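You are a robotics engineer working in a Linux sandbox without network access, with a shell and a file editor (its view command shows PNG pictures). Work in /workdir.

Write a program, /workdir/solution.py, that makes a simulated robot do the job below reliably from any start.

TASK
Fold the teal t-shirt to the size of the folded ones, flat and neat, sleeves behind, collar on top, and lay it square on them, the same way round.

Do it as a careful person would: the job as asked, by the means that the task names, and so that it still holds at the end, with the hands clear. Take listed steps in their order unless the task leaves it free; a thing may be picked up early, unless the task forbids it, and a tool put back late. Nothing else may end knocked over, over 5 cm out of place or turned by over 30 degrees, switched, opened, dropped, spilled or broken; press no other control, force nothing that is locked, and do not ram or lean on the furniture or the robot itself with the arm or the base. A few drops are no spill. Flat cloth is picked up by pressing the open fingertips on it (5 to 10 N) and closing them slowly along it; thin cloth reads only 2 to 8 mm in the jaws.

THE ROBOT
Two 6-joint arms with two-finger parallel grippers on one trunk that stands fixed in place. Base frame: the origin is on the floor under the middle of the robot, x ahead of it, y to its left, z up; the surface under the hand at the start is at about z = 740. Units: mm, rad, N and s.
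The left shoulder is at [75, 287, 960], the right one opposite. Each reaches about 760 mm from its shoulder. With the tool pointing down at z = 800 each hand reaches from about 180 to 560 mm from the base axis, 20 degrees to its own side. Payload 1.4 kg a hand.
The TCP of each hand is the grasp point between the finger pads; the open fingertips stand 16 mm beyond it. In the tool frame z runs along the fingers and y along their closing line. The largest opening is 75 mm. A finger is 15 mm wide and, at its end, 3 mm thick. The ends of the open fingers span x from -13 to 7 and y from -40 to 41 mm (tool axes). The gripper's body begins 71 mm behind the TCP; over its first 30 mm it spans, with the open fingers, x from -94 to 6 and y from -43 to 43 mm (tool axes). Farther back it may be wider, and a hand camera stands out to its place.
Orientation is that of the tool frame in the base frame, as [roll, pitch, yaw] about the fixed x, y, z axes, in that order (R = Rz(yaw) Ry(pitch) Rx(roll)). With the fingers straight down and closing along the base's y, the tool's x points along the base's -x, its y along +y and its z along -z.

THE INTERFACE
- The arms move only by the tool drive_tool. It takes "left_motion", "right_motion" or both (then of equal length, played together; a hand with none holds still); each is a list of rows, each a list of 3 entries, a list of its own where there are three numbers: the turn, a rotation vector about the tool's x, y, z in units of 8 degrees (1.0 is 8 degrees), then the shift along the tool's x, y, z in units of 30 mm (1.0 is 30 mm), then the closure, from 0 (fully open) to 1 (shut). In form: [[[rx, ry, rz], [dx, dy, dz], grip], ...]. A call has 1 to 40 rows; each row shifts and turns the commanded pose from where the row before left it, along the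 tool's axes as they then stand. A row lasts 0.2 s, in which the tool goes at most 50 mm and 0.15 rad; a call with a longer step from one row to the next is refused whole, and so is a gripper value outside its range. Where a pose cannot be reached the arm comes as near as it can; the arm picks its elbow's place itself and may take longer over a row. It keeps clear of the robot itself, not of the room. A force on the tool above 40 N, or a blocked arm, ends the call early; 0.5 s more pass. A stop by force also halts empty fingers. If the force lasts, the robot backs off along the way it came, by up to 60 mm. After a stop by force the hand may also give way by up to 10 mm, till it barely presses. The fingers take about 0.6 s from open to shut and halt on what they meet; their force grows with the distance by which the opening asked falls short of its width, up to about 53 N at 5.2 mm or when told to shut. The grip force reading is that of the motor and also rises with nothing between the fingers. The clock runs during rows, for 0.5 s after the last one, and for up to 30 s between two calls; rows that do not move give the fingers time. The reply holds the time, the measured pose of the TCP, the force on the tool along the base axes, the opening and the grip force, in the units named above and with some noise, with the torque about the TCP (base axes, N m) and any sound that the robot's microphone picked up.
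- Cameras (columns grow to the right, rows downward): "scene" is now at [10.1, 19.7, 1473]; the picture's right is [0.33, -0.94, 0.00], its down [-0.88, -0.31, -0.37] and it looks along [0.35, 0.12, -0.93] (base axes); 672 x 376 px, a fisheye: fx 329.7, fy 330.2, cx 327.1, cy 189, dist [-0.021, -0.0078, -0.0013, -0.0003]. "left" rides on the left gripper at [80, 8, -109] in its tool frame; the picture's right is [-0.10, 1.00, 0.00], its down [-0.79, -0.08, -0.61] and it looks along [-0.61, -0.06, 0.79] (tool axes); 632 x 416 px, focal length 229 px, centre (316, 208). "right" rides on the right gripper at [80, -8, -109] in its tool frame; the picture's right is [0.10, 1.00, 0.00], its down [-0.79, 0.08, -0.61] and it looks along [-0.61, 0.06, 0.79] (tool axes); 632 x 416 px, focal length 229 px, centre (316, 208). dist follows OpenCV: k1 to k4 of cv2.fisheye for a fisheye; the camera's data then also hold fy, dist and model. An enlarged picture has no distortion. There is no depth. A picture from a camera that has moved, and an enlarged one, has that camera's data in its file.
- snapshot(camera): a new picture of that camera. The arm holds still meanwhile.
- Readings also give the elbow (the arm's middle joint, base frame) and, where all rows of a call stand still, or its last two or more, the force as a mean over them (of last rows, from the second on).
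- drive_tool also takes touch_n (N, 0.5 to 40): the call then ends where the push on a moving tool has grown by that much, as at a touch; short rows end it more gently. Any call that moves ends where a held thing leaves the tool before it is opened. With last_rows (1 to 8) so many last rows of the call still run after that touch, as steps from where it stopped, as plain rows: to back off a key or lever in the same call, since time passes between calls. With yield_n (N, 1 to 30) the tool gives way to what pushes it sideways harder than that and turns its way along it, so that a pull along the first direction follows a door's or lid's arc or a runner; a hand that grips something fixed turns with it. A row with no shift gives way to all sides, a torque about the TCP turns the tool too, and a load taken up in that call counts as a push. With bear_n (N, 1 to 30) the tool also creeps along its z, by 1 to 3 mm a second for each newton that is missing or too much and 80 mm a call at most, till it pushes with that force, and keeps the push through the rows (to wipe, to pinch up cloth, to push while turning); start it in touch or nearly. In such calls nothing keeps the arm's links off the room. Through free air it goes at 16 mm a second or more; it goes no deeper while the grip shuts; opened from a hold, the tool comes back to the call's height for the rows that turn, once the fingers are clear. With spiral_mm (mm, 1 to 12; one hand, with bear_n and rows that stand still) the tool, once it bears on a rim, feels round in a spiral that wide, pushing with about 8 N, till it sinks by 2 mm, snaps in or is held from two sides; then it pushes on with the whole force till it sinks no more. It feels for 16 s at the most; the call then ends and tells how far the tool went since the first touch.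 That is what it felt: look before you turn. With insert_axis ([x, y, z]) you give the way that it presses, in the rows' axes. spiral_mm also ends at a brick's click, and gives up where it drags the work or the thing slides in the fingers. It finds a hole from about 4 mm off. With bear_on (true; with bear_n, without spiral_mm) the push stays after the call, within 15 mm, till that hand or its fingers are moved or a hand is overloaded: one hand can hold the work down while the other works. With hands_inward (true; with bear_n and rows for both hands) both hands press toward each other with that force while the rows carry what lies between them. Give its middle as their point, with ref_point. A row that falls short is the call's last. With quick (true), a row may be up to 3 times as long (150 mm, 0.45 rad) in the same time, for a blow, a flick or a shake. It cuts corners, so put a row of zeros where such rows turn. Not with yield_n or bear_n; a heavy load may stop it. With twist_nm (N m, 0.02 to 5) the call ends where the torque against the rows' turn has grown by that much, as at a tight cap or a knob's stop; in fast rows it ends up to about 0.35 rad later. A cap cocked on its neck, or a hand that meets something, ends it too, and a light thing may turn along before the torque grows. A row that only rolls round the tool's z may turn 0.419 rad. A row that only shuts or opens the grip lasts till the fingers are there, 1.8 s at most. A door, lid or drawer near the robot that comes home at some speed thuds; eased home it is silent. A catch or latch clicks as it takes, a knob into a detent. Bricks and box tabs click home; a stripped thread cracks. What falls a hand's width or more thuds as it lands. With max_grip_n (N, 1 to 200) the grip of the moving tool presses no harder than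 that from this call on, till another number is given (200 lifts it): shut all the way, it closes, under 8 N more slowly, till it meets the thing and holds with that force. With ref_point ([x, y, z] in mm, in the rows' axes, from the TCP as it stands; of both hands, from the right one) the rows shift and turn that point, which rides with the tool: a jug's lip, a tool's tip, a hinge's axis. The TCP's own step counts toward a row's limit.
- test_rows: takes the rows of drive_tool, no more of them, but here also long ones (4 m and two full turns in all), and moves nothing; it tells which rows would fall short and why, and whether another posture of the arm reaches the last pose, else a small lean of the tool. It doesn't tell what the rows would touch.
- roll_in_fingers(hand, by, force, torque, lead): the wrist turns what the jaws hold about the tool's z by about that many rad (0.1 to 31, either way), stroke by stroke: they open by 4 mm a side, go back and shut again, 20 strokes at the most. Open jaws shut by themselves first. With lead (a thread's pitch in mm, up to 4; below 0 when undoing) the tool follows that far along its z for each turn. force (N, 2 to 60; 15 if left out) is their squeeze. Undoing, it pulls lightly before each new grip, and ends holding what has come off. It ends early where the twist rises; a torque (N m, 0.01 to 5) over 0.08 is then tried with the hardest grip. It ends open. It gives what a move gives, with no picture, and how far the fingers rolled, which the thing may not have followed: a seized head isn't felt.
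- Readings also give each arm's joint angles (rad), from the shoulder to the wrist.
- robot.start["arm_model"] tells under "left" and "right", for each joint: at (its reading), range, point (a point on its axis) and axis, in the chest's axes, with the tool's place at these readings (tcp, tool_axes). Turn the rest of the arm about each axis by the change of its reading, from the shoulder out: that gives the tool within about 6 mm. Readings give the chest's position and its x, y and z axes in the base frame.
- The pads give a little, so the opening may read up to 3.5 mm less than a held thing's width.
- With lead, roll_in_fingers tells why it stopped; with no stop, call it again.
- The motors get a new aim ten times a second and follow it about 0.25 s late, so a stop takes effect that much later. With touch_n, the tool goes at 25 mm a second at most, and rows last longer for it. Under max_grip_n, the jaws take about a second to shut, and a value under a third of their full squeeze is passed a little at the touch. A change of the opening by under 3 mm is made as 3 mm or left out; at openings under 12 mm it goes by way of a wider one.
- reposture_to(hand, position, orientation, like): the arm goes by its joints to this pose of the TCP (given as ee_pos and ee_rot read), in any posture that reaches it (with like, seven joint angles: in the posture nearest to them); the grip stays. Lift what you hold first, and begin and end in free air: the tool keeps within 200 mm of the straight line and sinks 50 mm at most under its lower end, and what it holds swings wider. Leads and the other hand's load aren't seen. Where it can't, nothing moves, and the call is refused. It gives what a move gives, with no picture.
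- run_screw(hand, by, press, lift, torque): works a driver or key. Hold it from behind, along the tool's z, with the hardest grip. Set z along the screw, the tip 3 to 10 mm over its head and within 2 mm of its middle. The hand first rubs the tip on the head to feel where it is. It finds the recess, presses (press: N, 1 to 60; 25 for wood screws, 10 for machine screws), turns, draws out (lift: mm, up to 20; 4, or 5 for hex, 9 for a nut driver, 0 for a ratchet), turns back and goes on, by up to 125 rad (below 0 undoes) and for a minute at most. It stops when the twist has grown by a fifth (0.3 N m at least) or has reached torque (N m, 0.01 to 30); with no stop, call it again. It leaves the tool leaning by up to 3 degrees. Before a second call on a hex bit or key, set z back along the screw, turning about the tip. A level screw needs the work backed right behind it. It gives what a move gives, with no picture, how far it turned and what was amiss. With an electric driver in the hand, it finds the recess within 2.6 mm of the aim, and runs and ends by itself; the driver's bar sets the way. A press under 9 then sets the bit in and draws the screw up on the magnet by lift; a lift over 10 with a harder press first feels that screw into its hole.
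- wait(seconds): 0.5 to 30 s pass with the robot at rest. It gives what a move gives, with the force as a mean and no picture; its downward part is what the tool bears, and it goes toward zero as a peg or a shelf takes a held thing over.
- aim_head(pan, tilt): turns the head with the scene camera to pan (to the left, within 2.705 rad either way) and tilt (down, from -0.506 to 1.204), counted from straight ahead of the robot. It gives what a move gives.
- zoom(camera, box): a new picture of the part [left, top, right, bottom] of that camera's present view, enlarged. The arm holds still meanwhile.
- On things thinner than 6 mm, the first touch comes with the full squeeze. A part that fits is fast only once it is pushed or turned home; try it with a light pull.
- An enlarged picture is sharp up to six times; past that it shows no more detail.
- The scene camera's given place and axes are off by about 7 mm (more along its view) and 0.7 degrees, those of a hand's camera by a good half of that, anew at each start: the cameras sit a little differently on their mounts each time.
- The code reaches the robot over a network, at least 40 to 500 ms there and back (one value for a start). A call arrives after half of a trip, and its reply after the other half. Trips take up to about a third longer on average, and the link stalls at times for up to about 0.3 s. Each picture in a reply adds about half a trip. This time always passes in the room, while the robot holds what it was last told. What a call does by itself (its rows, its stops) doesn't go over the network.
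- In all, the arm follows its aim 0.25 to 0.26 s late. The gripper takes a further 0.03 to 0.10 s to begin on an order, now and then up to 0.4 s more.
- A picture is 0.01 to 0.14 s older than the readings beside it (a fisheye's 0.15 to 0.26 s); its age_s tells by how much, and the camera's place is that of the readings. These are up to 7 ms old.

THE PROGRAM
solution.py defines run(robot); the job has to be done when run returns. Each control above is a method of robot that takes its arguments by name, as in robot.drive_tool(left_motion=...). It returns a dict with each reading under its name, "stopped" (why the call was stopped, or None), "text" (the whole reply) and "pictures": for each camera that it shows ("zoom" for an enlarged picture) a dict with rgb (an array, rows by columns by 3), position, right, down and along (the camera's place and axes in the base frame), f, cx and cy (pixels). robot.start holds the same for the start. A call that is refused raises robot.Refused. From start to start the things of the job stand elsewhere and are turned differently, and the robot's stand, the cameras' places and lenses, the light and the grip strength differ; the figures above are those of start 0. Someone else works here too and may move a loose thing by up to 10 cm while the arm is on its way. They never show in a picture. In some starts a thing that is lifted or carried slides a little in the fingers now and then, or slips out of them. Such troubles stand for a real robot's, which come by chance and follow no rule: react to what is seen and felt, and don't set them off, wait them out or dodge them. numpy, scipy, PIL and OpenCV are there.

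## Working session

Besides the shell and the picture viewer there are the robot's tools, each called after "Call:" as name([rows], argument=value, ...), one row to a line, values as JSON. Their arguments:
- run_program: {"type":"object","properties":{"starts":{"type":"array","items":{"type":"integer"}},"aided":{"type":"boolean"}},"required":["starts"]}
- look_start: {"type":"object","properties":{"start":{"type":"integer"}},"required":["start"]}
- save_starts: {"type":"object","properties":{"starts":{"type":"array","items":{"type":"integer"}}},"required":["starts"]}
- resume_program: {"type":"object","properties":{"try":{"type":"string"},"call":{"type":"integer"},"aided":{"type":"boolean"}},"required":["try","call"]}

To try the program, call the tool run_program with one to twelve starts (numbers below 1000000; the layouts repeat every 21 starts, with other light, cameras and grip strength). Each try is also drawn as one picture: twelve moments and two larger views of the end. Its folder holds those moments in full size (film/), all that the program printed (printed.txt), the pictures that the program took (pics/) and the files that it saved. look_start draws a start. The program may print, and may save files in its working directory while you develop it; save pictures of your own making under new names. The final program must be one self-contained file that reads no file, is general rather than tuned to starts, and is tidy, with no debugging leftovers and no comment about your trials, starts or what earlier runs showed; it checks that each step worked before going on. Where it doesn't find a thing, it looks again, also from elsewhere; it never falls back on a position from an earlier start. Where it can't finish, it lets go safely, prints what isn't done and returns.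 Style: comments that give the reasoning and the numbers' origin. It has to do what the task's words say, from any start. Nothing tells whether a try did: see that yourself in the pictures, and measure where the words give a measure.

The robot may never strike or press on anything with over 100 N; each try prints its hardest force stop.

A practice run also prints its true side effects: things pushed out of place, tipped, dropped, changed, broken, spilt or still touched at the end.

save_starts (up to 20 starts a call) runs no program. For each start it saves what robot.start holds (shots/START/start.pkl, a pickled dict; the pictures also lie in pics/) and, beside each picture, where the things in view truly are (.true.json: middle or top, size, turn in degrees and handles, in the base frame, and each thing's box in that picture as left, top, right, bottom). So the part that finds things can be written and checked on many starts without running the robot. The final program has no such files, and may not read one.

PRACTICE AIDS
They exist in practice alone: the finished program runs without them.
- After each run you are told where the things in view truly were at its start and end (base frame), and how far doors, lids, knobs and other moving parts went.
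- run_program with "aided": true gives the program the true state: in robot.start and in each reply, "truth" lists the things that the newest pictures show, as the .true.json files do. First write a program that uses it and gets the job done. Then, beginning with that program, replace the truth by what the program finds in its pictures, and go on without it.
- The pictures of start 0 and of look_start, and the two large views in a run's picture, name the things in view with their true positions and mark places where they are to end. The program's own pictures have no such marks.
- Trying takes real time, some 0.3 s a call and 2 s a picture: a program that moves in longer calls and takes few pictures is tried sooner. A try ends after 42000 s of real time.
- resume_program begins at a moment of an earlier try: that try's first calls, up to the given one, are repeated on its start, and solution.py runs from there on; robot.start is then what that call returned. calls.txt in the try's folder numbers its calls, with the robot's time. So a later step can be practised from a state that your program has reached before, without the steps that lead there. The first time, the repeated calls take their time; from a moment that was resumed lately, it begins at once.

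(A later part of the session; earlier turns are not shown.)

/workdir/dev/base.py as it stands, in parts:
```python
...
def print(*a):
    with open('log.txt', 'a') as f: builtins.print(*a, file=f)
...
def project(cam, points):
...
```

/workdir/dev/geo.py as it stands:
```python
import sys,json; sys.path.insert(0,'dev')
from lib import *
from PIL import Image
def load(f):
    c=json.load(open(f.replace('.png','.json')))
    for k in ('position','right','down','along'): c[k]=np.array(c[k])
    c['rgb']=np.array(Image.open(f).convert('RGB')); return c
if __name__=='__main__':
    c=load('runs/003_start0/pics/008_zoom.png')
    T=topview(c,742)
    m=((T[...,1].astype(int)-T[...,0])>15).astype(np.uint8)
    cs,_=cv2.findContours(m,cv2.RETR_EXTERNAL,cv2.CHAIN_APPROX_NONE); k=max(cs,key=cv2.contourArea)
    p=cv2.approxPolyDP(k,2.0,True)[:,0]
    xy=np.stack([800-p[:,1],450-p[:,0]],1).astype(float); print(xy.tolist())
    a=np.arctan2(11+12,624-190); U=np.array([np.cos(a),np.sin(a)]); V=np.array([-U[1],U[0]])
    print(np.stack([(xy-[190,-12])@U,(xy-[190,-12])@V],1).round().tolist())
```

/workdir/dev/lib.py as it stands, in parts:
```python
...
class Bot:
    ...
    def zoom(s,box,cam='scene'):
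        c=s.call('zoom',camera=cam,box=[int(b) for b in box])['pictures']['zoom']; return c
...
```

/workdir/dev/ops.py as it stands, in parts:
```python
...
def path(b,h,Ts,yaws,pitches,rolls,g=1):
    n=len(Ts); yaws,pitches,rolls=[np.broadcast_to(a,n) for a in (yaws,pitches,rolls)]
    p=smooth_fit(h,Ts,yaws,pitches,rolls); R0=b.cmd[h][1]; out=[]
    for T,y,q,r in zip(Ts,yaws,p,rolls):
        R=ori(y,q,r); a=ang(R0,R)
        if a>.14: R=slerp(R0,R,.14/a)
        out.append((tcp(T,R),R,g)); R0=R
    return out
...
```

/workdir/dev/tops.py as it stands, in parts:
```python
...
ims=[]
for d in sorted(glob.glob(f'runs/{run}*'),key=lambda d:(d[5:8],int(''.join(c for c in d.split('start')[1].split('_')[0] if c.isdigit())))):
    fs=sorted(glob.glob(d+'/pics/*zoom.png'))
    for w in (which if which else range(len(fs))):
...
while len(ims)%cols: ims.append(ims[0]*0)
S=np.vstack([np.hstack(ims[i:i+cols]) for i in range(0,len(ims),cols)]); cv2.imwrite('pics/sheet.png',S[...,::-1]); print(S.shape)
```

Call:
run_program(starts=[0,1,4,9,11,12,13,16,17,19])

```text
start 0: the program ran to its end; ended at 172 s after 82 calls; force stops 0; side effects: none; picture: runs/018_start0/film.png
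truly, at the start (base frame, mm): teal t-shirt middle [421.0, 0.0, 742.0], its own corners (two of the hem, then the upper outer ends) [[199.0, -178.0, 742.0], [181.0, 154.0, 742.0], [523.0, 258.0, 743.0], [549.0, -246.0, 743.0]], the middle of its top edge [624.0, 11.0, 742.0], 100% lying open; folded white t-shirt middle [336.0, -409.0, 771.0], turned -73.0 degrees; folded yellow t-shirt middle [346.0, -398.0, 750.0], turned -75.0 degrees
truly, at the end (base frame, mm): teal t-shirt middle [385.0, -406.0, 796.0], its own corners (two of the hem, then the upper outer ends) [[431.0, -302.0, 773.0], [446.0, -431.0, 786.0], [451.0, -383.0, 785.0], [443.0, -390.0, 783.0]], the middle of its top edge [477.0, -353.0, 744.0], 28% lying open; folded white t-shirt middle [360.0, -410.0, 771.0], turned -59.0 degrees; folded yellow t-shirt middle [362.0, -397.0, 750.0], turned -61.0 degrees
u -11 440 v -87:101 -75:102 -75:105 -74:103 -72:102
 pile [ 340.6 -424.3] 17 miss [-42.3 -52.9] 6
u -85 134 v -102:91 -116:87 -121:82 -98:103
u -61 160 v -126:56 -128:72 -135:75 -125:93
real 1375 [3.2, 3.2, 4.0, 3.2, 5.8, 4.0]

start 1: the program ran to its end; ended at 177 s after 68 calls; force stops 0; side effects: none; picture: runs/018_start1/film.png
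truly, at the start (base frame, mm): teal t-shirt middle [421.0, 50.0, 742.0], its own corners (two of the hem, then the upper outer ends) [[199.0, -128.0, 742.0], [181.0, 205.0, 742.0], [523.0, 309.0, 743.0], [549.0, -196.0, 743.0]], the middle of its top edge [624.0, 61.0, 742.0], 100% lying open; folded white t-shirt middle [289.0, -291.0, 771.0], turned -93.0 degrees; folded yellow t-shirt middle [299.0, -290.0, 750.0], turned -95.0 degrees
truly, at the end (base frame, mm): teal t-shirt middle [287.0, -284.0, 793.0], its own corners (two of the hem, then the upper outer ends) [[358.0, -224.0, 784.0], [363.0, -326.0, 784.0], [377.0, -265.0, 783.0], [370.0, -271.0, 787.0]], the middle of its top edge [395.0, -296.0, 760.0], 30% lying open; folded white t-shirt middle [272.0, -287.0, 771.0], turned -88.0 degrees; folded yellow t-shirt middle [283.0, -282.0, 750.0], turned -91.0 degrees
u -13 434 v -99:80 -100:73 -100:76 -99:82 -98:88
u -110 105 v -72:96 -87:99 -98:105 -103:127 -76:117
real 1723 [3.6, 2.9, 3.8, 3.6, 5.0, 4.6]

start 4: the program ran to its end; ended at 211 s after 78 calls; force stops 0; side effects: none; picture: runs/018_start4/film.png
truly, at the start (base frame, mm): teal t-shirt middle [501.0, 118.0, 742.0], its own corners (two of the hem, then the upper outer ends) [[291.0, -75.0, 742.0], [252.0, 256.0, 742.0], [586.0, 382.0, 743.0], [644.0, -119.0, 743.0]], the middle of its top edge [702.0, 142.0, 742.0], 100% lying open; folded white t-shirt middle [415.0, -307.0, 771.0], turned -93.0 degrees; folded yellow t-shirt middle [425.0, -307.0, 750.0], turned -96.0 degrees
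truly, at the end (base frame, mm): teal t-shirt middle [388.0, -300.0, 796.0], its own corners (two of the hem, then the upper outer ends) [[480.0, -244.0, 785.0], [477.0, -341.0, 785.0], [435.0, -297.0, 788.0], [421.0, -348.0, 795.0]], the middle of its top edge [507.0, -305.0, 783.0], 28% lying open; folded white t-shirt middle [416.0, -296.0, 771.0], turned -92.0 degrees; folded yellow t-shirt middle [426.0, -294.0, 750.0], turned -93.0 degrees
u -1 461 v -101:89 -101:80 -103:71 -103:67 -103:56
 pile [ 425.6 -310.1] -3 miss [ 21.2 -21.5] 2
u -126 111 v -107:86 -100:90 -106:90 -108:96 -101:81
u -126 112 v -87:103 -87:105 -93:102 -97:107 -89:91
real 1713 [3.1, 3.4, 5.0, 3.8, 5.8, 5.4]

start 9: the program ran to its end; ended at 172 s after 79 calls; force stops 0; side effects: guest pile was pushed out of place; guest tee is still touched; picture: runs/018_start9/film.png
truly, at the start (base frame, mm): teal t-shirt middle [521.0, 51.0, 742.0], its own corners (two of the hem, then the upper outer ends) [[299.0, -128.0, 742.0], [281.0, 205.0, 742.0], [623.0, 309.0, 743.0], [649.0, -195.0, 743.0]], the middle of its top edge [724.0, 61.0, 742.0], 100% lying open; folded white t-shirt middle [481.0, -329.0, 771.0], turned -103.0 degrees; folded yellow t-shirt middle [491.0, -330.0, 750.0], turned -106.0 degrees
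truly, at the end (base frame, mm): teal t-shirt middle [469.0, -35.0, 748.0], its own corners (two of the hem, then the upper outer ends) [[281.0, 80.0, 742.0], [252.0, -3.0, 742.0], [568.0, 67.0, 742.0], [546.0, -85.0, 744.0]], the middle of its top edge [662.0, -43.0, 742.0], 45% lying open; folded white t-shirt middle [476.0, -262.0, 771.0], turned -100.0 degrees; folded yellow t-shirt middle [485.0, -270.0, 750.0], turned -101.0 degrees
u 1 433 v -104:77 -102:57 -102:44 -97:85 -92:28
 pile [ 457.9 -311.8] -13 miss [4.1 3.1] 3
TROUBLE no hold
real 1561 [2.3, 3.5, 5.2, 4.1, 11.9, 12.5, 12.5, 12.5]

start 11: the program ran to its end; ended at 179 s after 80 calls; force stops 0; side effects: none; picture: runs/018_start11/film.png
truly, at the start (base frame, mm): teal t-shirt middle [451.0, 48.0, 742.0], its own corners (two of the hem, then the upper outer ends) [[217.0, -115.0, 742.0], [222.0, 218.0, 742.0], [569.0, 299.0, 743.0], [562.0, -206.0, 743.0]], the middle of its top edge [654.0, 45.0, 742.0], 100% lying open; folded white t-shirt middle [337.0, -369.0, 771.0], turned -98.0 degrees; folded yellow t-shirt middle [347.0, -373.0, 750.0], turned -101.0 degrees
truly, at the end (base frame, mm): teal t-shirt middle [322.0, -362.0, 794.0], its own corners (two of the hem, then the upper outer ends) [[424.0, -273.0, 771.0], [396.0, -406.0, 783.0], [395.0, -351.0, 792.0], [405.0, -338.0, 792.0]], the middle of its top edge [433.0, -404.0, 783.0], 32% lying open; folded white t-shirt middle [334.0, -365.0, 771.0], turned -93.0 degrees; folded yellow t-shirt middle [343.0, -368.0, 750.0], turned -95.0 degrees
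u -7 442 v -112:80 -111:73 -110:75 -108:82 -104:80
 pile [ 335.1 -380.2] -7 miss [-19.5 -28. ] 4
u -133 111 v -82:116 -90:118 -91:121 -90:134 -78:114
u -125 120 v -88:109 -97:114 -97:119 -94:124 -91:120
real 1478 [2.1, 3.6, 3.0, 3.0, 5.7, 5.7]

start 12: the program ran to its end; ended at 47 s after 23 calls; force stops 0; side effects: guest tee is still touched; picture: runs/018_start12/film.png
truly, at the start (base frame, mm): teal t-shirt middle [421.0, 50.0, 742.0], its own corners (two of the hem, then the upper outer ends) [[199.0, -128.0, 742.0], [181.0, 205.0, 742.0], [523.0, 309.0, 743.0], [549.0, -196.0, 743.0]], the middle of its top edge [624.0, 61.0, 742.0], 100% lying open; folded white t-shirt middle [409.0, -367.0, 771.0], turned -81.0 degrees; folded yellow t-shirt middle [420.0, -356.0, 750.0], turned -84.0 degrees
truly, at the end (base frame, mm): teal t-shirt middle [428.0, 41.0, 748.0], its own corners (two of the hem, then the upper outer ends) [[214.0, -33.0, 793.0], [186.0, 164.0, 742.0], [524.0, 274.0, 742.0], [551.0, 1.0, 814.0]], the middle of its top edge [628.0, 28.0, 742.0], 80% lying open; folded yellow t-shirt middle [420.0, -356.0, 750.0], turned -84.0 degrees; folded white t-shirt middle [409.0, -367.0, 771.0], turned -81.0 degrees
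TROUBLE a move was cut short fold
real 420 [3.1, 4.0]

start 13: the program ran to its end; ended at 150 s after 66 calls; force stops 0; side effects: guest tee is still touched; picture: runs/018_start13/film.png
truly, at the start (base frame, mm): teal t-shirt middle [421.0, 100.0, 742.0], its own corners (two of the hem, then the upper outer ends) [[199.0, -78.0, 742.0], [181.0, 255.0, 742.0], [523.0, 359.0, 743.0], [549.0, -146.0, 743.0]], the middle of its top edge [624.0, 111.0, 742.0], 100% lying open; folded white t-shirt middle [276.0, -231.0, 771.0], turned -88.0 degrees; folded yellow t-shirt middle [286.0, -227.0, 750.0], turned -91.0 degrees
truly, at the end (base frame, mm): teal t-shirt middle [276.0, -228.0, 796.0], its own corners (two of the hem, then the upper outer ends) [[365.0, -167.0, 785.0], [333.0, -257.0, 783.0], [364.0, -190.0, 787.0], [351.0, -252.0, 787.0]], the middle of its top edge [393.0, -257.0, 770.0], 28% lying open; folded white t-shirt middle [272.0, -232.0, 771.0], turned -87.0 degrees; folded yellow t-shirt middle [283.0, -226.0, 750.0], turned -89.0 degrees
u -9 431 v -94:67 -96:65 -97:64 -99:81 -98:66
TROUBLE a move was cut short park
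real 1587 [2.5, 3.4, 3.4, 4.2, 6.3, 4.5]

start 16: the program ran to its end; ended at 192 s after 79 calls; force stops 0; side effects: none; picture: runs/018_start16/film.png
truly, at the start (base frame, mm): teal t-shirt middle [471.0, 0.0, 742.0], its own corners (two of the hem, then the upper outer ends) [[249.0, -178.0, 742.0], [231.0, 154.0, 742.0], [573.0, 258.0, 743.0], [599.0, -246.0, 743.0]], the middle of its top edge [674.0, 11.0, 742.0], 100% lying open; folded white t-shirt middle [381.0, -400.0, 771.0], turned -85.0 degrees; folded yellow t-shirt middle [393.0, -392.0, 750.0], turned -87.0 degrees
truly, at the end (base frame, mm): teal t-shirt middle [380.0, -381.0, 797.0], its own corners (two of the hem, then the upper outer ends) [[455.0, -327.0, 783.0], [420.0, -480.0, 792.0], [437.0, -377.0, 799.0], [481.0, -383.0, 783.0]], the middle of its top edge [496.0, -404.0, 779.0], 30% lying open; folded white t-shirt middle [377.0, -388.0, 771.0], turned -89.0 degrees; folded yellow t-shirt middle [389.0, -382.0, 750.0], turned -89.0 degrees
u -3 436 v -70:110 -65:110 -59:109 -76:106 -50:104
 pile [ 373.1 -400.5] 5 miss [-10.    0.3] 0
u -115 119 v -86:83 -80:93 -90:109 -92:118 -88:128
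u -107 131 v -69:97 -71:105 -87:111 -93:119 -91:127
real 1563 [4.1, 2.5, 3.4, 2.7, 4.7, 5.0]

start 17: the program ran to its end; ended at 158 s after 68 calls; force stops 0; side effects: none; picture: runs/018_start17/film.png
truly, at the start (base frame, mm): teal t-shirt middle [471.0, 101.0, 742.0], its own corners (two of the hem, then the upper outer ends) [[249.0, -78.0, 742.0], [231.0, 255.0, 742.0], [573.0, 359.0, 743.0], [599.0, -146.0, 743.0]], the middle of its top edge [674.0, 111.0, 742.0], 100% lying open; folded white t-shirt middle [372.0, -275.0, 771.0], turned -99.0 degrees; folded yellow t-shirt middle [382.0, -278.0, 750.0], turned -101.0 degrees
truly, at the end (base frame, mm): teal t-shirt middle [353.0, -283.0, 797.0], its own corners (two of the hem, then the upper outer ends) [[439.0, -249.0, 784.0], [406.0, -355.0, 787.0], [445.0, -267.0, 783.0], [426.0, -256.0, 796.0]], the middle of its top edge [477.0, -323.0, 783.0], 30% lying open; folded white t-shirt middle [372.0, -275.0, 771.0], turned -99.0 degrees; folded yellow t-shirt middle [382.0, -278.0, 750.0], turned -101.0 degrees
u 5 445 v -99:62 -100:68 -107:56 -110:68 -107:51
u -129 124 v -80:81 -94:81 -106:98 -110:113 -105:79
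real 1492 [2.4, 2.4, 2.0, 4.1, 3.1, 4.8]

start 19: the program ran to its end; ended at 130 s after 54 calls; force stops 1, the hardest at 44 N; side effects: guest pile was pushed out of place; picture: runs/018_start19/film.png
truly, at the start (base frame, mm): teal t-shirt middle [416.0, -50.0, 742.0], its own corners (two of the hem, then the upper outer ends) [[199.0, -235.0, 742.0], [172.0, 97.0, 742.0], [510.0, 210.0, 743.0], [551.0, -293.0, 743.0]], the middle of its top edge [618.0, -34.0, 742.0], 100% lying open; folded white t-shirt middle [324.0, -491.0, 771.0], turned -79.0 degrees; folded yellow t-shirt middle [335.0, -479.0, 750.0], turned -82.0 degrees
truly, at the end (base frame, mm): teal t-shirt middle [443.0, 41.0, 747.0], its own corners (two of the hem, then the upper outer ends) [[206.0, 61.0, 742.0], [230.0, -7.0, 742.0], [568.0, 75.0, 745.0], [547.0, -33.0, 741.0]], the middle of its top edge [642.0, 62.0, 742.0], 52% lying open; folded white t-shirt middle [339.0, -334.0, 771.0], turned -68.0 degrees; folded yellow t-shirt middle [348.0, -334.0, 750.0], turned -68.0 degrees
u -16 434 v -84:106 -76:106 -75:105 -78:104 -79:102
TROUBLE a move was cut short push
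real 1109 [3.2, 3.1, 4.8, 3.4]
```

```bash
cd /workdir; cat > dev/ends.py <<'E'
import sys,glob,os; sys.path.insert(0,'dev')
from geo import load,project
import numpy as np, cv2
# usage: ends.py run cols scale which z half : crops centred on the teal blob
run,cols,sc=sys.argv[1],int(sys.argv[2]),float(sys.argv[3]); which=eval(sys.argv[4]); z=float(sys.argv[5]); hx,hy=eval(sys.argv[6])
ims=[]
for d in sorted(glob.glob(f'runs/{run}*'),key=lambda d:(d[5:8],int(''.join(c for c in d.split('start')[1].split('_')[0] if c.isdigit())))):
    fs=sorted(glob.glob(d+'/pics/*zoom.png'))
    for w in which:
        if not -len(fs)<=w<len(fs): continue
        c=load(fs[w])
        def tv(x0,x1,y0,y1,sc):
            X,Y=np.meshgrid(np.arange(x1,x0,-1/sc),np.arange(y1,y0,-1/sc),indexing='ij')
            uv=project(c,np.stack([X,Y,X*0+z],-1)).astype(np.float32)
            return cv2.remap(c['rgb'],uv[...,0],uv[...,1],cv2.INTER_LINEAR),X,Y
        im,X,Y=tv(150,800,-750,500,.3); m=im[...,1].astype(int)+im[...,2]>2.4*im[...,0]+10
        x,y=round(X[m].mean()),round(Y[m].mean())
        im=tv(x-hx,x+hx,y-hy,y+hy,sc)[0][:int(2*hx*sc)-1,:int(2*hy*sc)-1]; im=np.ascontiguousarray((255*(im/255.)**.75).astype(np.uint8))
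        cv2.putText(im,d[5:].replace('start','')+'/'+os.path.basename(fs[w])[:3],(3,14),0,.45,(255,0,0),1); ims.append(im)
while len(ims)%cols: ims.append(ims[0]*0)
S=np.vstack([np.hstack(ims[i:i+cols]) for i in range(0,len(ims),cols)]); cv2.imwrite('pics/sheet.png',S[...,::-1]); print(S.shape)
E
python3 dev/ends.py 018 9 .8 '[2]' 748 '(260,135)'; cp pics/sheet.png pics/a.png; python3 dev/ends.py 018 3 1.5 '[3]' 790 '(165,165)'
```

```text
(415, 1935, 3)
(988, 1482, 3)
```

View /workdir/pics/a.png

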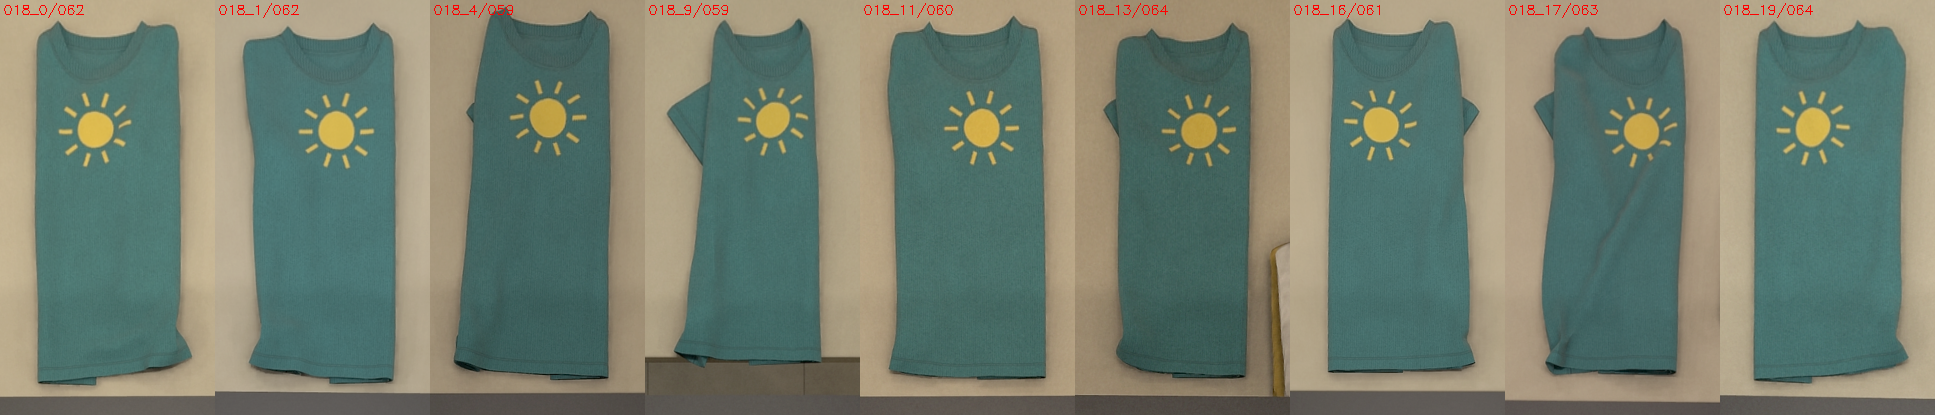

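View /workdir/pics/sheet.png

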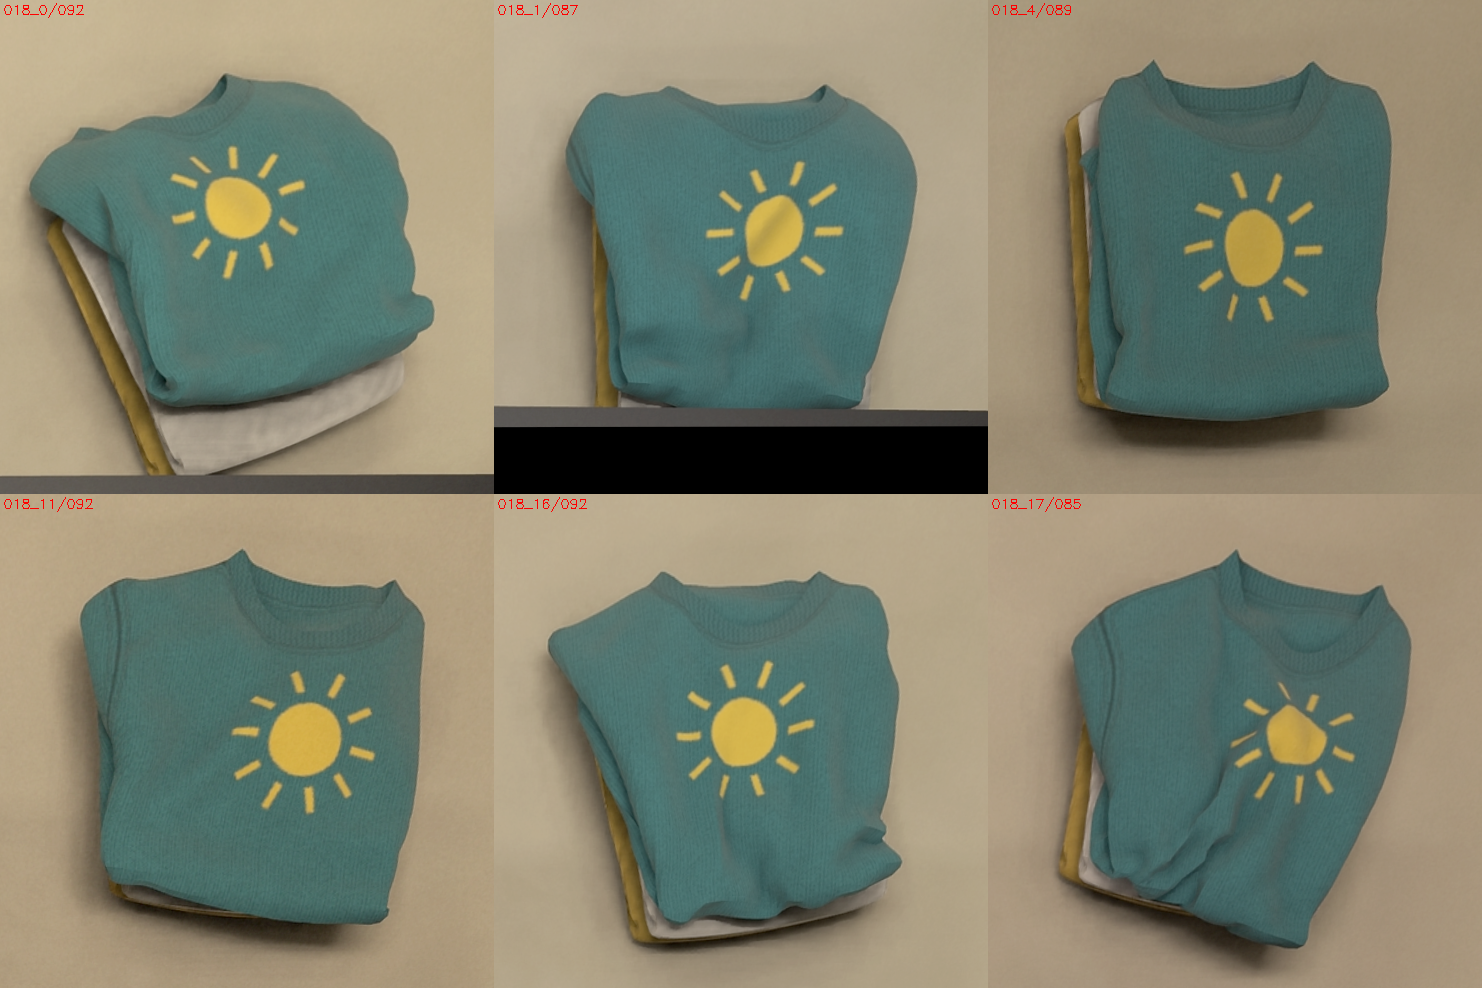

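```bash
cd /workdir; for s in 9 4 17; do echo == $s; grep -v "reg d\|frame" runs/018_start$s/log.txt | cut -c1-175 | sed -n '/crease/,$p'; done
```

```text
== 9
  crease 84.26007238248151 52.96458438256543
   landed left [ 1. -3.  4.] [-3.9  0.3 -0.3] [-4.7 -0.   0. ]
[31 t=75] PINCH | l 286,-59,750 a-4,-0,0 e0,0,0 r0,0,0 F-2,2,8 w5.2
   landed right [ 8.1  3.1 -0.3] [-3.  38.6  0.8] [-3.1 36.7  0.6]
[38 t=96] PINCH | r 641,-48,745 a-2,39,1 e0,0,0 r0,0,0 F-8,-1,9 w4.1
  lean 35 -10
[41 t=100] drag | l 262,-238,809 a0,-10,-35 e6,-6,-2 r-2,-2,-1 F0,-0,-0 w2.9 | r 600,-195,810 a-1,22,3 e-8,-8,-13 r-2,3,-1 F-0,-0,-1 w3.8
[43 t=106] fold | l 264,26,786 a-1,-9,-35 e8,-3,-11 r0,-2,1 F2,-1,-2 w2.9 | r 600,-13,783 a-3,30,14 e-13,-10,-16 r-2,3,1 F-7,-2,0 w3.8
   goal [261.2  27.7 789.5] [602.9 -11.2 788. ]
u 1 433 v -104:77 -102:57 -102:44 -97:85 -92:28
  pile [ 457.9 -311.8    0. ] -13.2 [207.1 170.2]
[50 t=121] table | r 452,-464,750 a-103,-20,-1 e0,0,0 r0,0,0 F-1,0,2 w75.1
[51 t=124] pushed | r 462,-359,746 a-103,-22,-0 e0,-0,-2 r0,0,-0 F3,-3,-1 w75.1
   goal [ 462.1 -359.   746. ]
  pile [ 452.6 -246.9    0. ] -10.2 [206.9 171.7]
 pile [ 457.9 -311.8] -13 miss [4.1 3.1] 3
  strip [222.7 -30.8   0. ] -0.3081572997996074 425.6284964410296 179.00267389664708 {'left': np.float64(69.78222783030311), 'right': np.float64(-80.23711600287525)}
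   landed left [ 1.4 -3.5  2.2] [-90.6  28.2   0.3] [-90.3  28.    0. ]
   landed right [0.8 7.  2.1] [90.8 28.6 -0.5] [89.7 28.   0. ]
[62 t=145] PINCH | l 415,5,750 a-91,30,1 e0,0,0 r0,0,0 F2,0,10 w11.9 | r 414,-75,748 a91,30,-1 e0,0,0 r0,0,0 F-1,-0,11 w12.5
   landed right [1.  3.5 1. ] [92.3 29.2 -0.9] [89.7 28.   0. ]
[70 t=157] PINCH | r 423,-78,747 a89,30,-2 e0,0,0 r0,0,0 F-4,-3,10 w12.5
   landed right [0.7 1.7 1. ] [91.3 29.  -0.3] [89.7 28.   0. ]
[78 t=170] PINCH | r 422,-74,747 a89,29,-1 e0,0,0 r0,0,0 F-6,-8,9 w12.5
TROUBLE no hold
real 1561 [2.3, 3.5, 5.2, 4.1, 11.9, 12.5, 12.5, 12.5]
== 4
  crease 94.92076184846518 80.87829754747507
   landed left [ 0.8 -2.   6.2] [-1.7  0.5 -0.1] [-1.4 -0.   0. ]
[30 t=82] PINCH | l 279,-30,752 a-1,-0,0 e0,0,0 r0,0,0 F1,2,10 w5.0
   landed right [-0.8  0.9  3.8] [ 0.2 33.3  0.4] [-0.1 32.9  0.5]
[37 t=108] PINCH | r 622,-18,749 a1,34,2 e0,0,0 r0,0,0 F-7,-1,9 w3.8
  lean 35 -10
[40 t=113] drag | l 262,-249,808 a-0,-10,-35 e8,-7,-3 r-2,-2,0 F4,-3,-1 w3.0 | r 589,-232,809 a-0,14,1 e-9,-8,-9 r-2,3,-1 F3,1,-1 w3.4
[42 t=119] fold | l 265,36,786 a-1,-8,-36 e6,-4,-11 r-0,-2,1 F1,0,-2 w3.0 | r 593,18,783 a-3,26,15 e-10,-12,-16 r-3,3,0 F1,-0,-0 w3.4
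   goal [260.9  37.6 789.8] [594.2  20.4 789.3]
u -1 461 v -101:89 -101:80 -103:71 -103:67 -103:56
  pile [ 425.6 -310.1    0. ] -2.9 [222.6 179. ]
[49 t=135] table | r 449,-459,755 a-92,-19,-1 e0,0,0 r0,0,0 F-1,-0,1 w75.0
[50 t=138] pushed | r 435,-354,744 a-93,-22,-1 e-2,0,-4 r0,1,0 F3,-2,-2 w75.0
   goal [ 437.8 -354.8  746. ]
  pile [ 426.2 -271.5    0. ] -0.9 [220.8 181.5]
 pile [ 425.6 -310.1] -3 miss [ 21.2 -21.5] 2
  strip [221.3 -16.2   0. ] -2.3159802241620784 453.0376648781119 190.2079960726267 {'left': np.float64(85.8515999785865), 'right': np.float64(-88.49119610252667)}
   landed left [-2.  -0.5  3.2] [-91.3  27.9  -1.1] [-92.3  28.    0. ]
   landed right [-2.1  5.9  4.3] [87.7 28.5  0.4] [87.7 28.   0. ]
[61 t=159] PINCH | l 439,38,750 a-91,28,-1 e0,0,0 r0,0,0 F-2,5,11 w5.8 | r 436,-83,751 a88,29,-0 e0,0,0 r0,0,0 F-2,-6,9 w5.4
[63 t=168] far | l 543,-207,997 a-95,30,63 e-13,-2,-13 r0,3,-1 F-3,2,-1 w5.0 | r 553,-331,1005 a88,28,-34 e-1,3,-5 r-0,1,-1 F-4,2,-2 w5.1
[66 t=174] laid | l 339,-202,804 a-91,28,35 e-9,1,-2 r1,-0,-2 F-2,4,2 w5.0 | r 336,-330,805 a89,27,-34 e-8,3,-3 r0,2,-0 F-1,1,0 w5.1
   goal [ 339.3 -201.7  806. ] [ 337.3 -330.8  806. ]
u -126 111 v -107:86 -100:90 -106:90 -108:96 -101:81
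[74 t=202] table | r 422,-131,745 a89,-23,1 e0,0,0 r0,0,0 F2,3,4 w74.5
[75 t=204] pushed | r 426,-207,743 a89,-22,0 e-2,0,-5 r0,0,-1 F2,3,-1 w74.5
   goal [ 427.3 -207.1  746. ]
u -126 112 v -87:103 -87:105 -93:102 -97:107 -89:91
real 1713 [3.1, 3.4, 5.0, 3.8, 5.8, 5.4]
== 17
  crease 90.25864978500859 86.68630958714738
   landed left [-1.7 -0.3 -1.5] [ 0.6 -0.4  0.2] [ 0.4 -0.   0. ]
[34 t=68] pinch | l 271,-36,747 a1,-1,1 e-3,3,2 r0,1,0 F0,0,4 w8.8
    ! stopped in row 10 (left hand): the held thing left the tool; the commanded pose is now the measured one
[35 t=70] PINCH | l 270,-37,745 a1,-2,1 e0,0,0 r0,0,0 F-1,1,10 w2.0
   landed right [10.9  4.5  3.1] [ 1.8 34.4  1.1] [ 1.4 32.2  0.4]
[42 t=90] PINCH | r 629,-24,748 a2,35,2 e0,0,0 r0,0,0 F-5,1,11 w4.1
  lean 35 -10
[45 t=95] drag | l 259,-241,806 a-1,-10,-35 e1,1,-5 r-0,-0,-0 F-2,4,0 w2.0 | r 600,-237,808 a-0,18,1 e-10,-9,-12 r-2,3,-1 F6,1,-0 w3.7
[47 t=100] fold | l 259,31,787 a0,-10,-35 e0,3,-8 r1,-0,1 F-0,0,-1 w2.0 | r 604,21,779 a-3,30,17 e-11,-9,-23 r-3,4,1 F5,2,-1 w3.7
   goal [258.3  31.1 789.6] [605.9  22.6 789.3]
u 5 445 v -99:62 -100:68 -107:56 -110:68 -107:51
  pile [ 360.9 -270.5    0. ] -8.9 [213.3 174.3]
  strip [222.1 -27.2   0. ] -1.4605952168500345 439.5371992269091 158.2543934047964 {'left': np.float64(81.13163572412883), 'right': np.float64(-84.5850245661228)}
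   landed left [ 2.7 -7.4  0.9] [-91.6  29.    0.5] [-91.5  28.    0. ]
   landed right [2.1 3.1 7.8] [88.2 29.1 -0.1] [88.5 28.   0. ]
[58 t=130] PINCH | l 431,9,747 a-92,31,1 e0,0,0 r0,0,0 F-1,3,8 w3.1 | r 433,-81,754 a88,31,-2 e0,0,0 r0,0,0 F-2,-3,9 w4.8
[60 t=138] far | l 491,-241,984 a-104,26,57 e-5,3,-26 r3,3,1 F0,3,-1 w3.1 | r 478,-342,1007 a82,26,-34 e-2,-1,-3 r-2,1,-1 F-2,0,-1 w4.4
[63 t=144] laid | l 279,-208,798 a-99,27,35 e-4,8,-19 r4,1,0 F1,-3,-1 w3.1 | r 263,-310,805 a82,26,-13 e-3,-7,3 r-3,0,0 F0,-1,1 w4.4
   goal [ 281.2 -210.5  806. ] [ 266.1 -307.6  806. ]
u -129 124 v -80:81 -94:81 -106:98 -110:113 -105:79
real 1492 [2.4, 2.4, 2.0, 4.1, 3.1, 4.8]
```

```bash
cd /workdir; for s in 12 13 19; do echo == $s; tail -n 9 runs/018_start$s/log.txt | cut -c1-230; done; for s in 0 11; do echo == $s; sed -n '/pile \[/,$p' runs/018_start$s/log.txt | grep -A1 "pile\|table\|push\|!" | grep -v "reg d\|^--" | cut -c1-200; done
```

```text
== 12
   test: right hand would fall short: row 22 (row 22: the arm would meet the other arm; short by 12.0 mm and 0.0 rad; another posture of the arm reaches the last pose)
   test: right hand would fall short: row 20, 21, 23, 25 (row 20: the arm would meet the other arm; short by 10.0 mm and 0.017 rad; another posture of the arm reaches the last pose)
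   test: right hand would fall short: row 24 (row 24: the arm would meet the other arm; short by 14.0 mm and 0.0 rad; another posture of the arm reaches the last pose)
  lean 50 -20
[22 t=42] drag | l 266,-114,775 a1,-19,-50 e4,-4,-13 r0,-2,1 F2,-3,-2 w2.9 | r 547,-184,795 a1,5,1 e1,-2,-12 r-1,-1,1 F1,0,-1 w3.8
[23 t=46] fold | l 265,-35,785 a1,-19,-50 e3,-6,6 r0,-1,1 F0,-0,2 w2.9 | r 537,23,813 a-0,17,11 e-2,-20,34 r-2,-0,0 F4,2,-0 w3.8
    ! right hand out of reach, approached as far as the arm can: row 17 (row 17: the arm would meet the other arm; short by 8.0 mm and 0.0 rad)
TROUBLE a move was cut short fold
real 420 [3.1, 4.0]
== 13
    ! right hand out of reach, approached as far as the arm can: row 16 (row 16: the arm would meet the robot's body; short by 11.0 mm and 0.0 rad)
[62 t=146] laid | l 194,-165,802 a-90,25,-10 e9,12,-4 r2,-3,1 F-1,8,2 w4.3 | r 191,-277,803 a95,28,33 e6,3,-3 r1,-2,1 F-0,-5,2 w3.8
   goal [ 185.4 -176.8  806. ] [ 184.9 -280.7  806. ]
[65 t=149] open | l 184,-170,805 a-91,26,-16 e23,-39,-71 r1,3,1 F-2,7,2 w28.1 | r 186,-283,803 a93,25,36 e27,43,-73 r-1,-0,1 F-0,-3,1 w27.6
    ! right hand out of reach, approached as far as the arm can: row 4 (row 4: the arm would meet the robot's body; short by 3.0 mm and 0.07 rad)
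[66 t=150] park | l 183,-170,809 a-91,26,-16 e-107,-610,-71 r-33,-8,-85 F-2,1,1 w28.1 | r 184,-284,808 a93,25,36 e-86,336,-72 r51,-2,109 F0,-0,1 w27.7
    ! stopped in row 2 (right hand): the arm was blocked (hand on the other arm); the commanded pose is now the measured one
TROUBLE a move was cut short park
real 1587 [2.5, 3.4, 3.4, 4.2, 6.3, 4.5]
== 19
[46 t=109] fold | l 598,-20,783 a3,27,-17 e-6,8,-16 r2,1,-0 F4,-3,-1 w3.2 | r 260,-14,787 a1,-9,35 e5,4,-10 r0,-2,-1 F2,1,-2 w4.3
   goal [598.3 -22.9 789.5] [257.2 -15.  789.3]
u -16 434 v -84:106 -76:106 -75:105 -78:104 -79:102
  pile [ 307.3 -513.6    0. ] 10.2 [220.8 180.2]
[53 t=123] table | r 297,-654,748 a-79,-14,2 e0,0,0 r0,0,0 F-2,4,6 w75.0
[54 t=130] push | r 353,-436,732 a-73,-3,-2 e11,-78,-16 r-19,-3,7 F1,-1,13 w74.8
    ! stopped in row 32 (right hand): the force on the tool passed its limit at 44 N (the readings are from after the stop); the commanded pose is now the measured one
TROUBLE a move was cut short push
real 1109 [3.2, 3.1, 4.8, 3.4]
== 0
  pile [ 341.2 -424.6    0. ] 17.5 [221.7 180. ]
  frame [200.3 -19.3   0. ] 3.2 tip [330.2 258. ] top 444.0
    ! stopped in row 11 (left hand): the held thing left the tool; the commanded pose is now the measured one
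[17 t=36] PINCH | l 506,237,750 a3,-1,-1 e0,0,0 r0,0,0 F-1,0,10 w3.2
  pile [ 340.6 -424.3    0. ] 17.2 [221.6 180.6]
[53 t=108] table | r 348,-566,751 a-72,-21,1 e0,0,0 r0,0,0 F-2,2,7 w74.5
[54 t=113] pushed | r 350,-361,739 a-72,-21,-0 e2,-2,-9 r-0,-0,1 F2,-1,-2 w74.5
   goal [ 348.8 -359.6  746. ]
  pile [ 312.4 -302.9    0. ] 23.2 [224.  178.9]
 pile [ 340.6 -424.3] 17 miss [-42.3 -52.9] 6
  strip [215.6  25.7   0. ] 0.8469141034921495 440.3831842700285 190.1566145296477 {'left': np.float64(91.41080942801298), 'right': np.float64(-88.83558296780498)}
    ! left hand out of reach, approached as far as the arm can: row 12 (row 12: the arm would meet the other arm; short by 7.0 mm and 0.017 rad)
    ! right hand out of reach, approached as far as the arm can: row 12 (row 12: the arm would meet the other arm; short by 7.0 mm and 0.035 rad)
    ! stopped in row 12 (left hand): the arm was blocked (arm near the other arm); the commanded pose is now the measured one
[69 t=145] settle | l 267,-241,863 a-69,26,3 e62,33,57 r15,-53,-7 F2,-4,-0 w5.0 | r 315,-362,869 a102,20,18 e62,27,63 r3,-21,-3 F-0,0,1 w4.0
    ! left hand out of reach, approached as far as the arm can: row 6 (row 6: the arm can't take that pose from this posture; short by 5.0 mm and 0.07 rad)
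[69 t=145] laid | l 267,-241,863 a-69,26,3 e0,0,0 r0,0,0 F2,-4,-0 w5.0 | r 315,-362,869 a102,20,18 e0,0,0 r0,0,0 F-0,0,1 w4.0
[77 t=162] table | r 263,-173,751 a-68,18,-4 e0,0,0 r0,0,0 F-1,-0,2 w74.9
[78 t=166] pushed | r 319,-309,747 a-67,18,2 e3,14,-1 r4,-0,0 F-3,6,15 w74.9
   goal [ 315.6 -322.9  746. ]
== 11
  pile [ 335.2 -380.     0. ] -6.9 [220.4 179.7]
  frame [219.4  47.4   0. ] -0.5 tip [ 338.8 -259.2] top 451.0
    ! the left forearm leant on something, up to 4 N
[22 t=46] fold | l 269,-25,775 a-2,-12,-34 e8,-6,-13 r-1,-2,1 F0,-1,-2 w2.1 | r 549,36,773 a-2,17,12 e-3,-7,-18 r-2,0,0 F5,3,-0 w3.6
  pile [ 335.1 -380.2    0. ] -7.0 [220.4 180. ]
[51 t=112] table | r 292,-519,754 a-97,-20,-1 e0,0,0 r0,0,0 F-1,1,2 w75.0
[52 t=117] pushed | r 345,-351,747 a-97,-22,-0 e-3,-1,-1 r0,0,0 F2,-3,1 w75.0
   goal [ 347.4 -349.8  746. ]
  pile [ 360.5 -278.     0. ] -2.9 [219.1 179.2]
 pile [ 335.1 -380.2] -7 miss [-19.5 -28. ] 4
  strip [210. -30.   0.] 1.0089580476626756 446.02384498422555 192.05892784814563 {'left': np.float64(91.4407124658896), 'right': np.float64(-93.84756121615644)}
[76 t=168] table | r 380,-142,750 a86,-23,1 e0,0,0 r0,0,0 F2,7,9 w75.0
[77 t=172] pushed | r 360,-278,742 a87,-22,0 e1,1,-6 r0,0,-0 F2,2,-2 w75.0
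   goal [ 358.8 -278.3  746. ]
```

```bash
cd /workdir; python3 dev/coll.py 2>&1 | head; sed -n 1,60p dev/lib.py; grep -A1 "pile \[" runs/018_start12/log.txt | head -3;  python3 dev/ends.py 018 5 .75 '[1]' 745 '(260,235)'
```

```text
469 0.3304904051172708
[69.8 34.3 20.  35.4 15.1 22.3 -5.4  6.2] 0.07249466950959488 [ 6.4  6.8  7.   7.5 15.4 27.4 32.5 43.1] [-53.9 -38.9 -37.6 -35.1 -34.3 -29.7 -29.3 -19. ]
0.583756345177665 0.20304568527918782 [15.  16.1 16.9 17.2 19.4 20.7 20.9 30.2] [-11.7  -6.2  -6.2  -4.3  -4.3  -1.    3.8   4.5]
[ 38.2 142.4 103.7  88.4  71.   30.2 155.3  49.4]
[ 38.2 143.3  96.1  80.7  75.3  26.3  20.9  31. ]
[ 38.2 161.3 112.4  97.   69.7  30.6 133.9  20.7]
[ 38.2 146.9 105.5  90.1  82.8  38.7  19.4  49.5]
[ 38.2 124.9  82.3  67.   65.4  26.3  17.2  40.9]
[ 38.2 140.4 102.8  87.5  79.6  30.6  16.9  26.8]
import numpy as np, cv2, time
from scipy.spatial.transform import Rotation as Rot
np.set_printoptions(precision=1,suppress=True,linewidth=160)
H=('left','right')
DOWN=np.diag([-1.,1,-1])
def Rz(a): return Rot.from_euler('z',a,degrees=True).as_matrix()
def Ry(a): return Rot.from_euler('y',a,degrees=True).as_matrix()
def Rx(a): return Rot.from_euler('x',a,degrees=True).as_matrix()
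def ori(yaw,pitch=0,roll=0):
    "yaw 0: camera toward robot. pitch>0: fingers point away from the camera side (forward); roll>0: fingers point to +y(local)"
    return Rz(yaw)@Ry(-pitch)@Rx(roll)@DOWN
def slerp(A,B,t): return A@Rot.from_rotvec(t*Rot.from_matrix(A.T@B).as_rotvec()).as_matrix()
def ang(A,B): return np.linalg.norm(Rot.from_matrix(A.T@B).as_rotvec())
def project(c,P):
    d=np.asarray(P,float)-c['position']
    x,y,z=d@c['right'],d@c['down'],d@c['along']
    if c.get('model')=='fisheye':
        r=np.hypot(x,y)+1e-9; th=np.arctan2(r,z); k=c['dist']
        td=th*(1+k[0]*th**2+k[1]*th**4+k[2]*th**6+k[3]*th**8)
        return np.stack([c['cx']+c['f']*td*x/r,c['cy']+c['fy']*td*y/r],-1)
    return np.stack([c['cx']+c['f']*x/z,c['cy']+c['f']*y/z],-1)
def topview(c,z,x0=120,x1=800,y0=-650,y1=450,s=1.0):
    X,Y=np.meshgrid(np.arange(x1,x0,-s),np.arange(y1,y0,-s),indexing='ij')
    uv=project(c,np.stack([X,Y,np.full_like(X,z,dtype=float)],-1)).astype(np.float32)
    return cv2.remap(c['rgb'],uv[...,0],uv[...,1],cv2.INTER_LINEAR)
class Bot:
    def __init__(s,robot):
        s.r=robot; s.last=robot.start; s.cmd={}; s.g={}; s.n=0
        for h in H:
            s.cmd[h]=s.pose(h); s.g[h]=0.0 if s.last[h+'_gripper_width']>70 else (1.0 if s.last[h+'_finger_force']>8 else 1-s.last[h+'_gripper_width']/75)
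        s.cam=robot.start['pictures'].get('scene')
    def pose(s,h): return np.array(s.last[h+'_ee_pos']),Rot.from_euler('xyz',s.last[h+'_ee_rot']).as_matrix()
    def show(s,tag,hs=H):
        o=f"[{s.n} t={s.last['clock']:.0f}] {tag}"
        f=lambda v:','.join(f'{x:.0f}' for x in v)
        for h in hs:
            P,R=s.pose(h)
            o+=f" | {h[0]} {f(P)} e{f(P-s.cmd[h][0])} F{f(s.last[h+'_contact_force'])} w{s.last[h+'_gripper_width']}"
        std=('clock','left_','right_','chest','head pan','left joints allow','right joints allow')
        ex=[l for l in s.last['text'].split('\n') if not l.startswith(std)]
        ex=[e.replace('the force on the tool changed by as much as was asked; the commanded pose now lies on the row\'s line, as far along as the tool got','touch')[:200] for e in ex]
        print(o,*['\n    ! '+e for e in ex])
    def play(s,tag='',rebase=False,**kw):
        tr={h:kw.pop(h) for h in H if h in kw}
        n=max(len(t) for t in tr.values())
        for h in tr: tr[h]=list(tr[h])+[tr[h][-1]]*(n-len(tr[h]))
        for i in range(0,n,40):
            a={}
            for h,t in tr.items():
                P,R=s.cmd[h]; rows=[]
                for Q,S,g in t[i:i+40]:
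                    rows.append([(Rot.from_matrix(R.T@S).as_rotvec()/np.radians(8)).tolist(),(R.T@(Q-P)/30).tolist(),float(np.clip(g,0,1))]); P,R=Q,S
                a[h+'_motion']=rows; s.cmd[h]=(np.array(P),R); s.g[h]=rows[-1][2]
            s.last=s.r.drive_tool(**a,**kw); s.n+=1
            s.show(tag,list(tr))
            if s.last['stopped'] or rebase or 'out of reach' in s.last['text']:
                for h in tr: s.cmd[h]=s.pose(h)
                break
        return s.last
    def go(s,tag='',v=30,w=0.12,hold=0,**kw):
  pile [ 407.8 -362.3    0. ] 10.0 [214.9 172.7]
  frame [192.7  44.7   0. ] 3.2 tip [ 331.9 -256.7] top 442.0
(778, 1755, 3)
```

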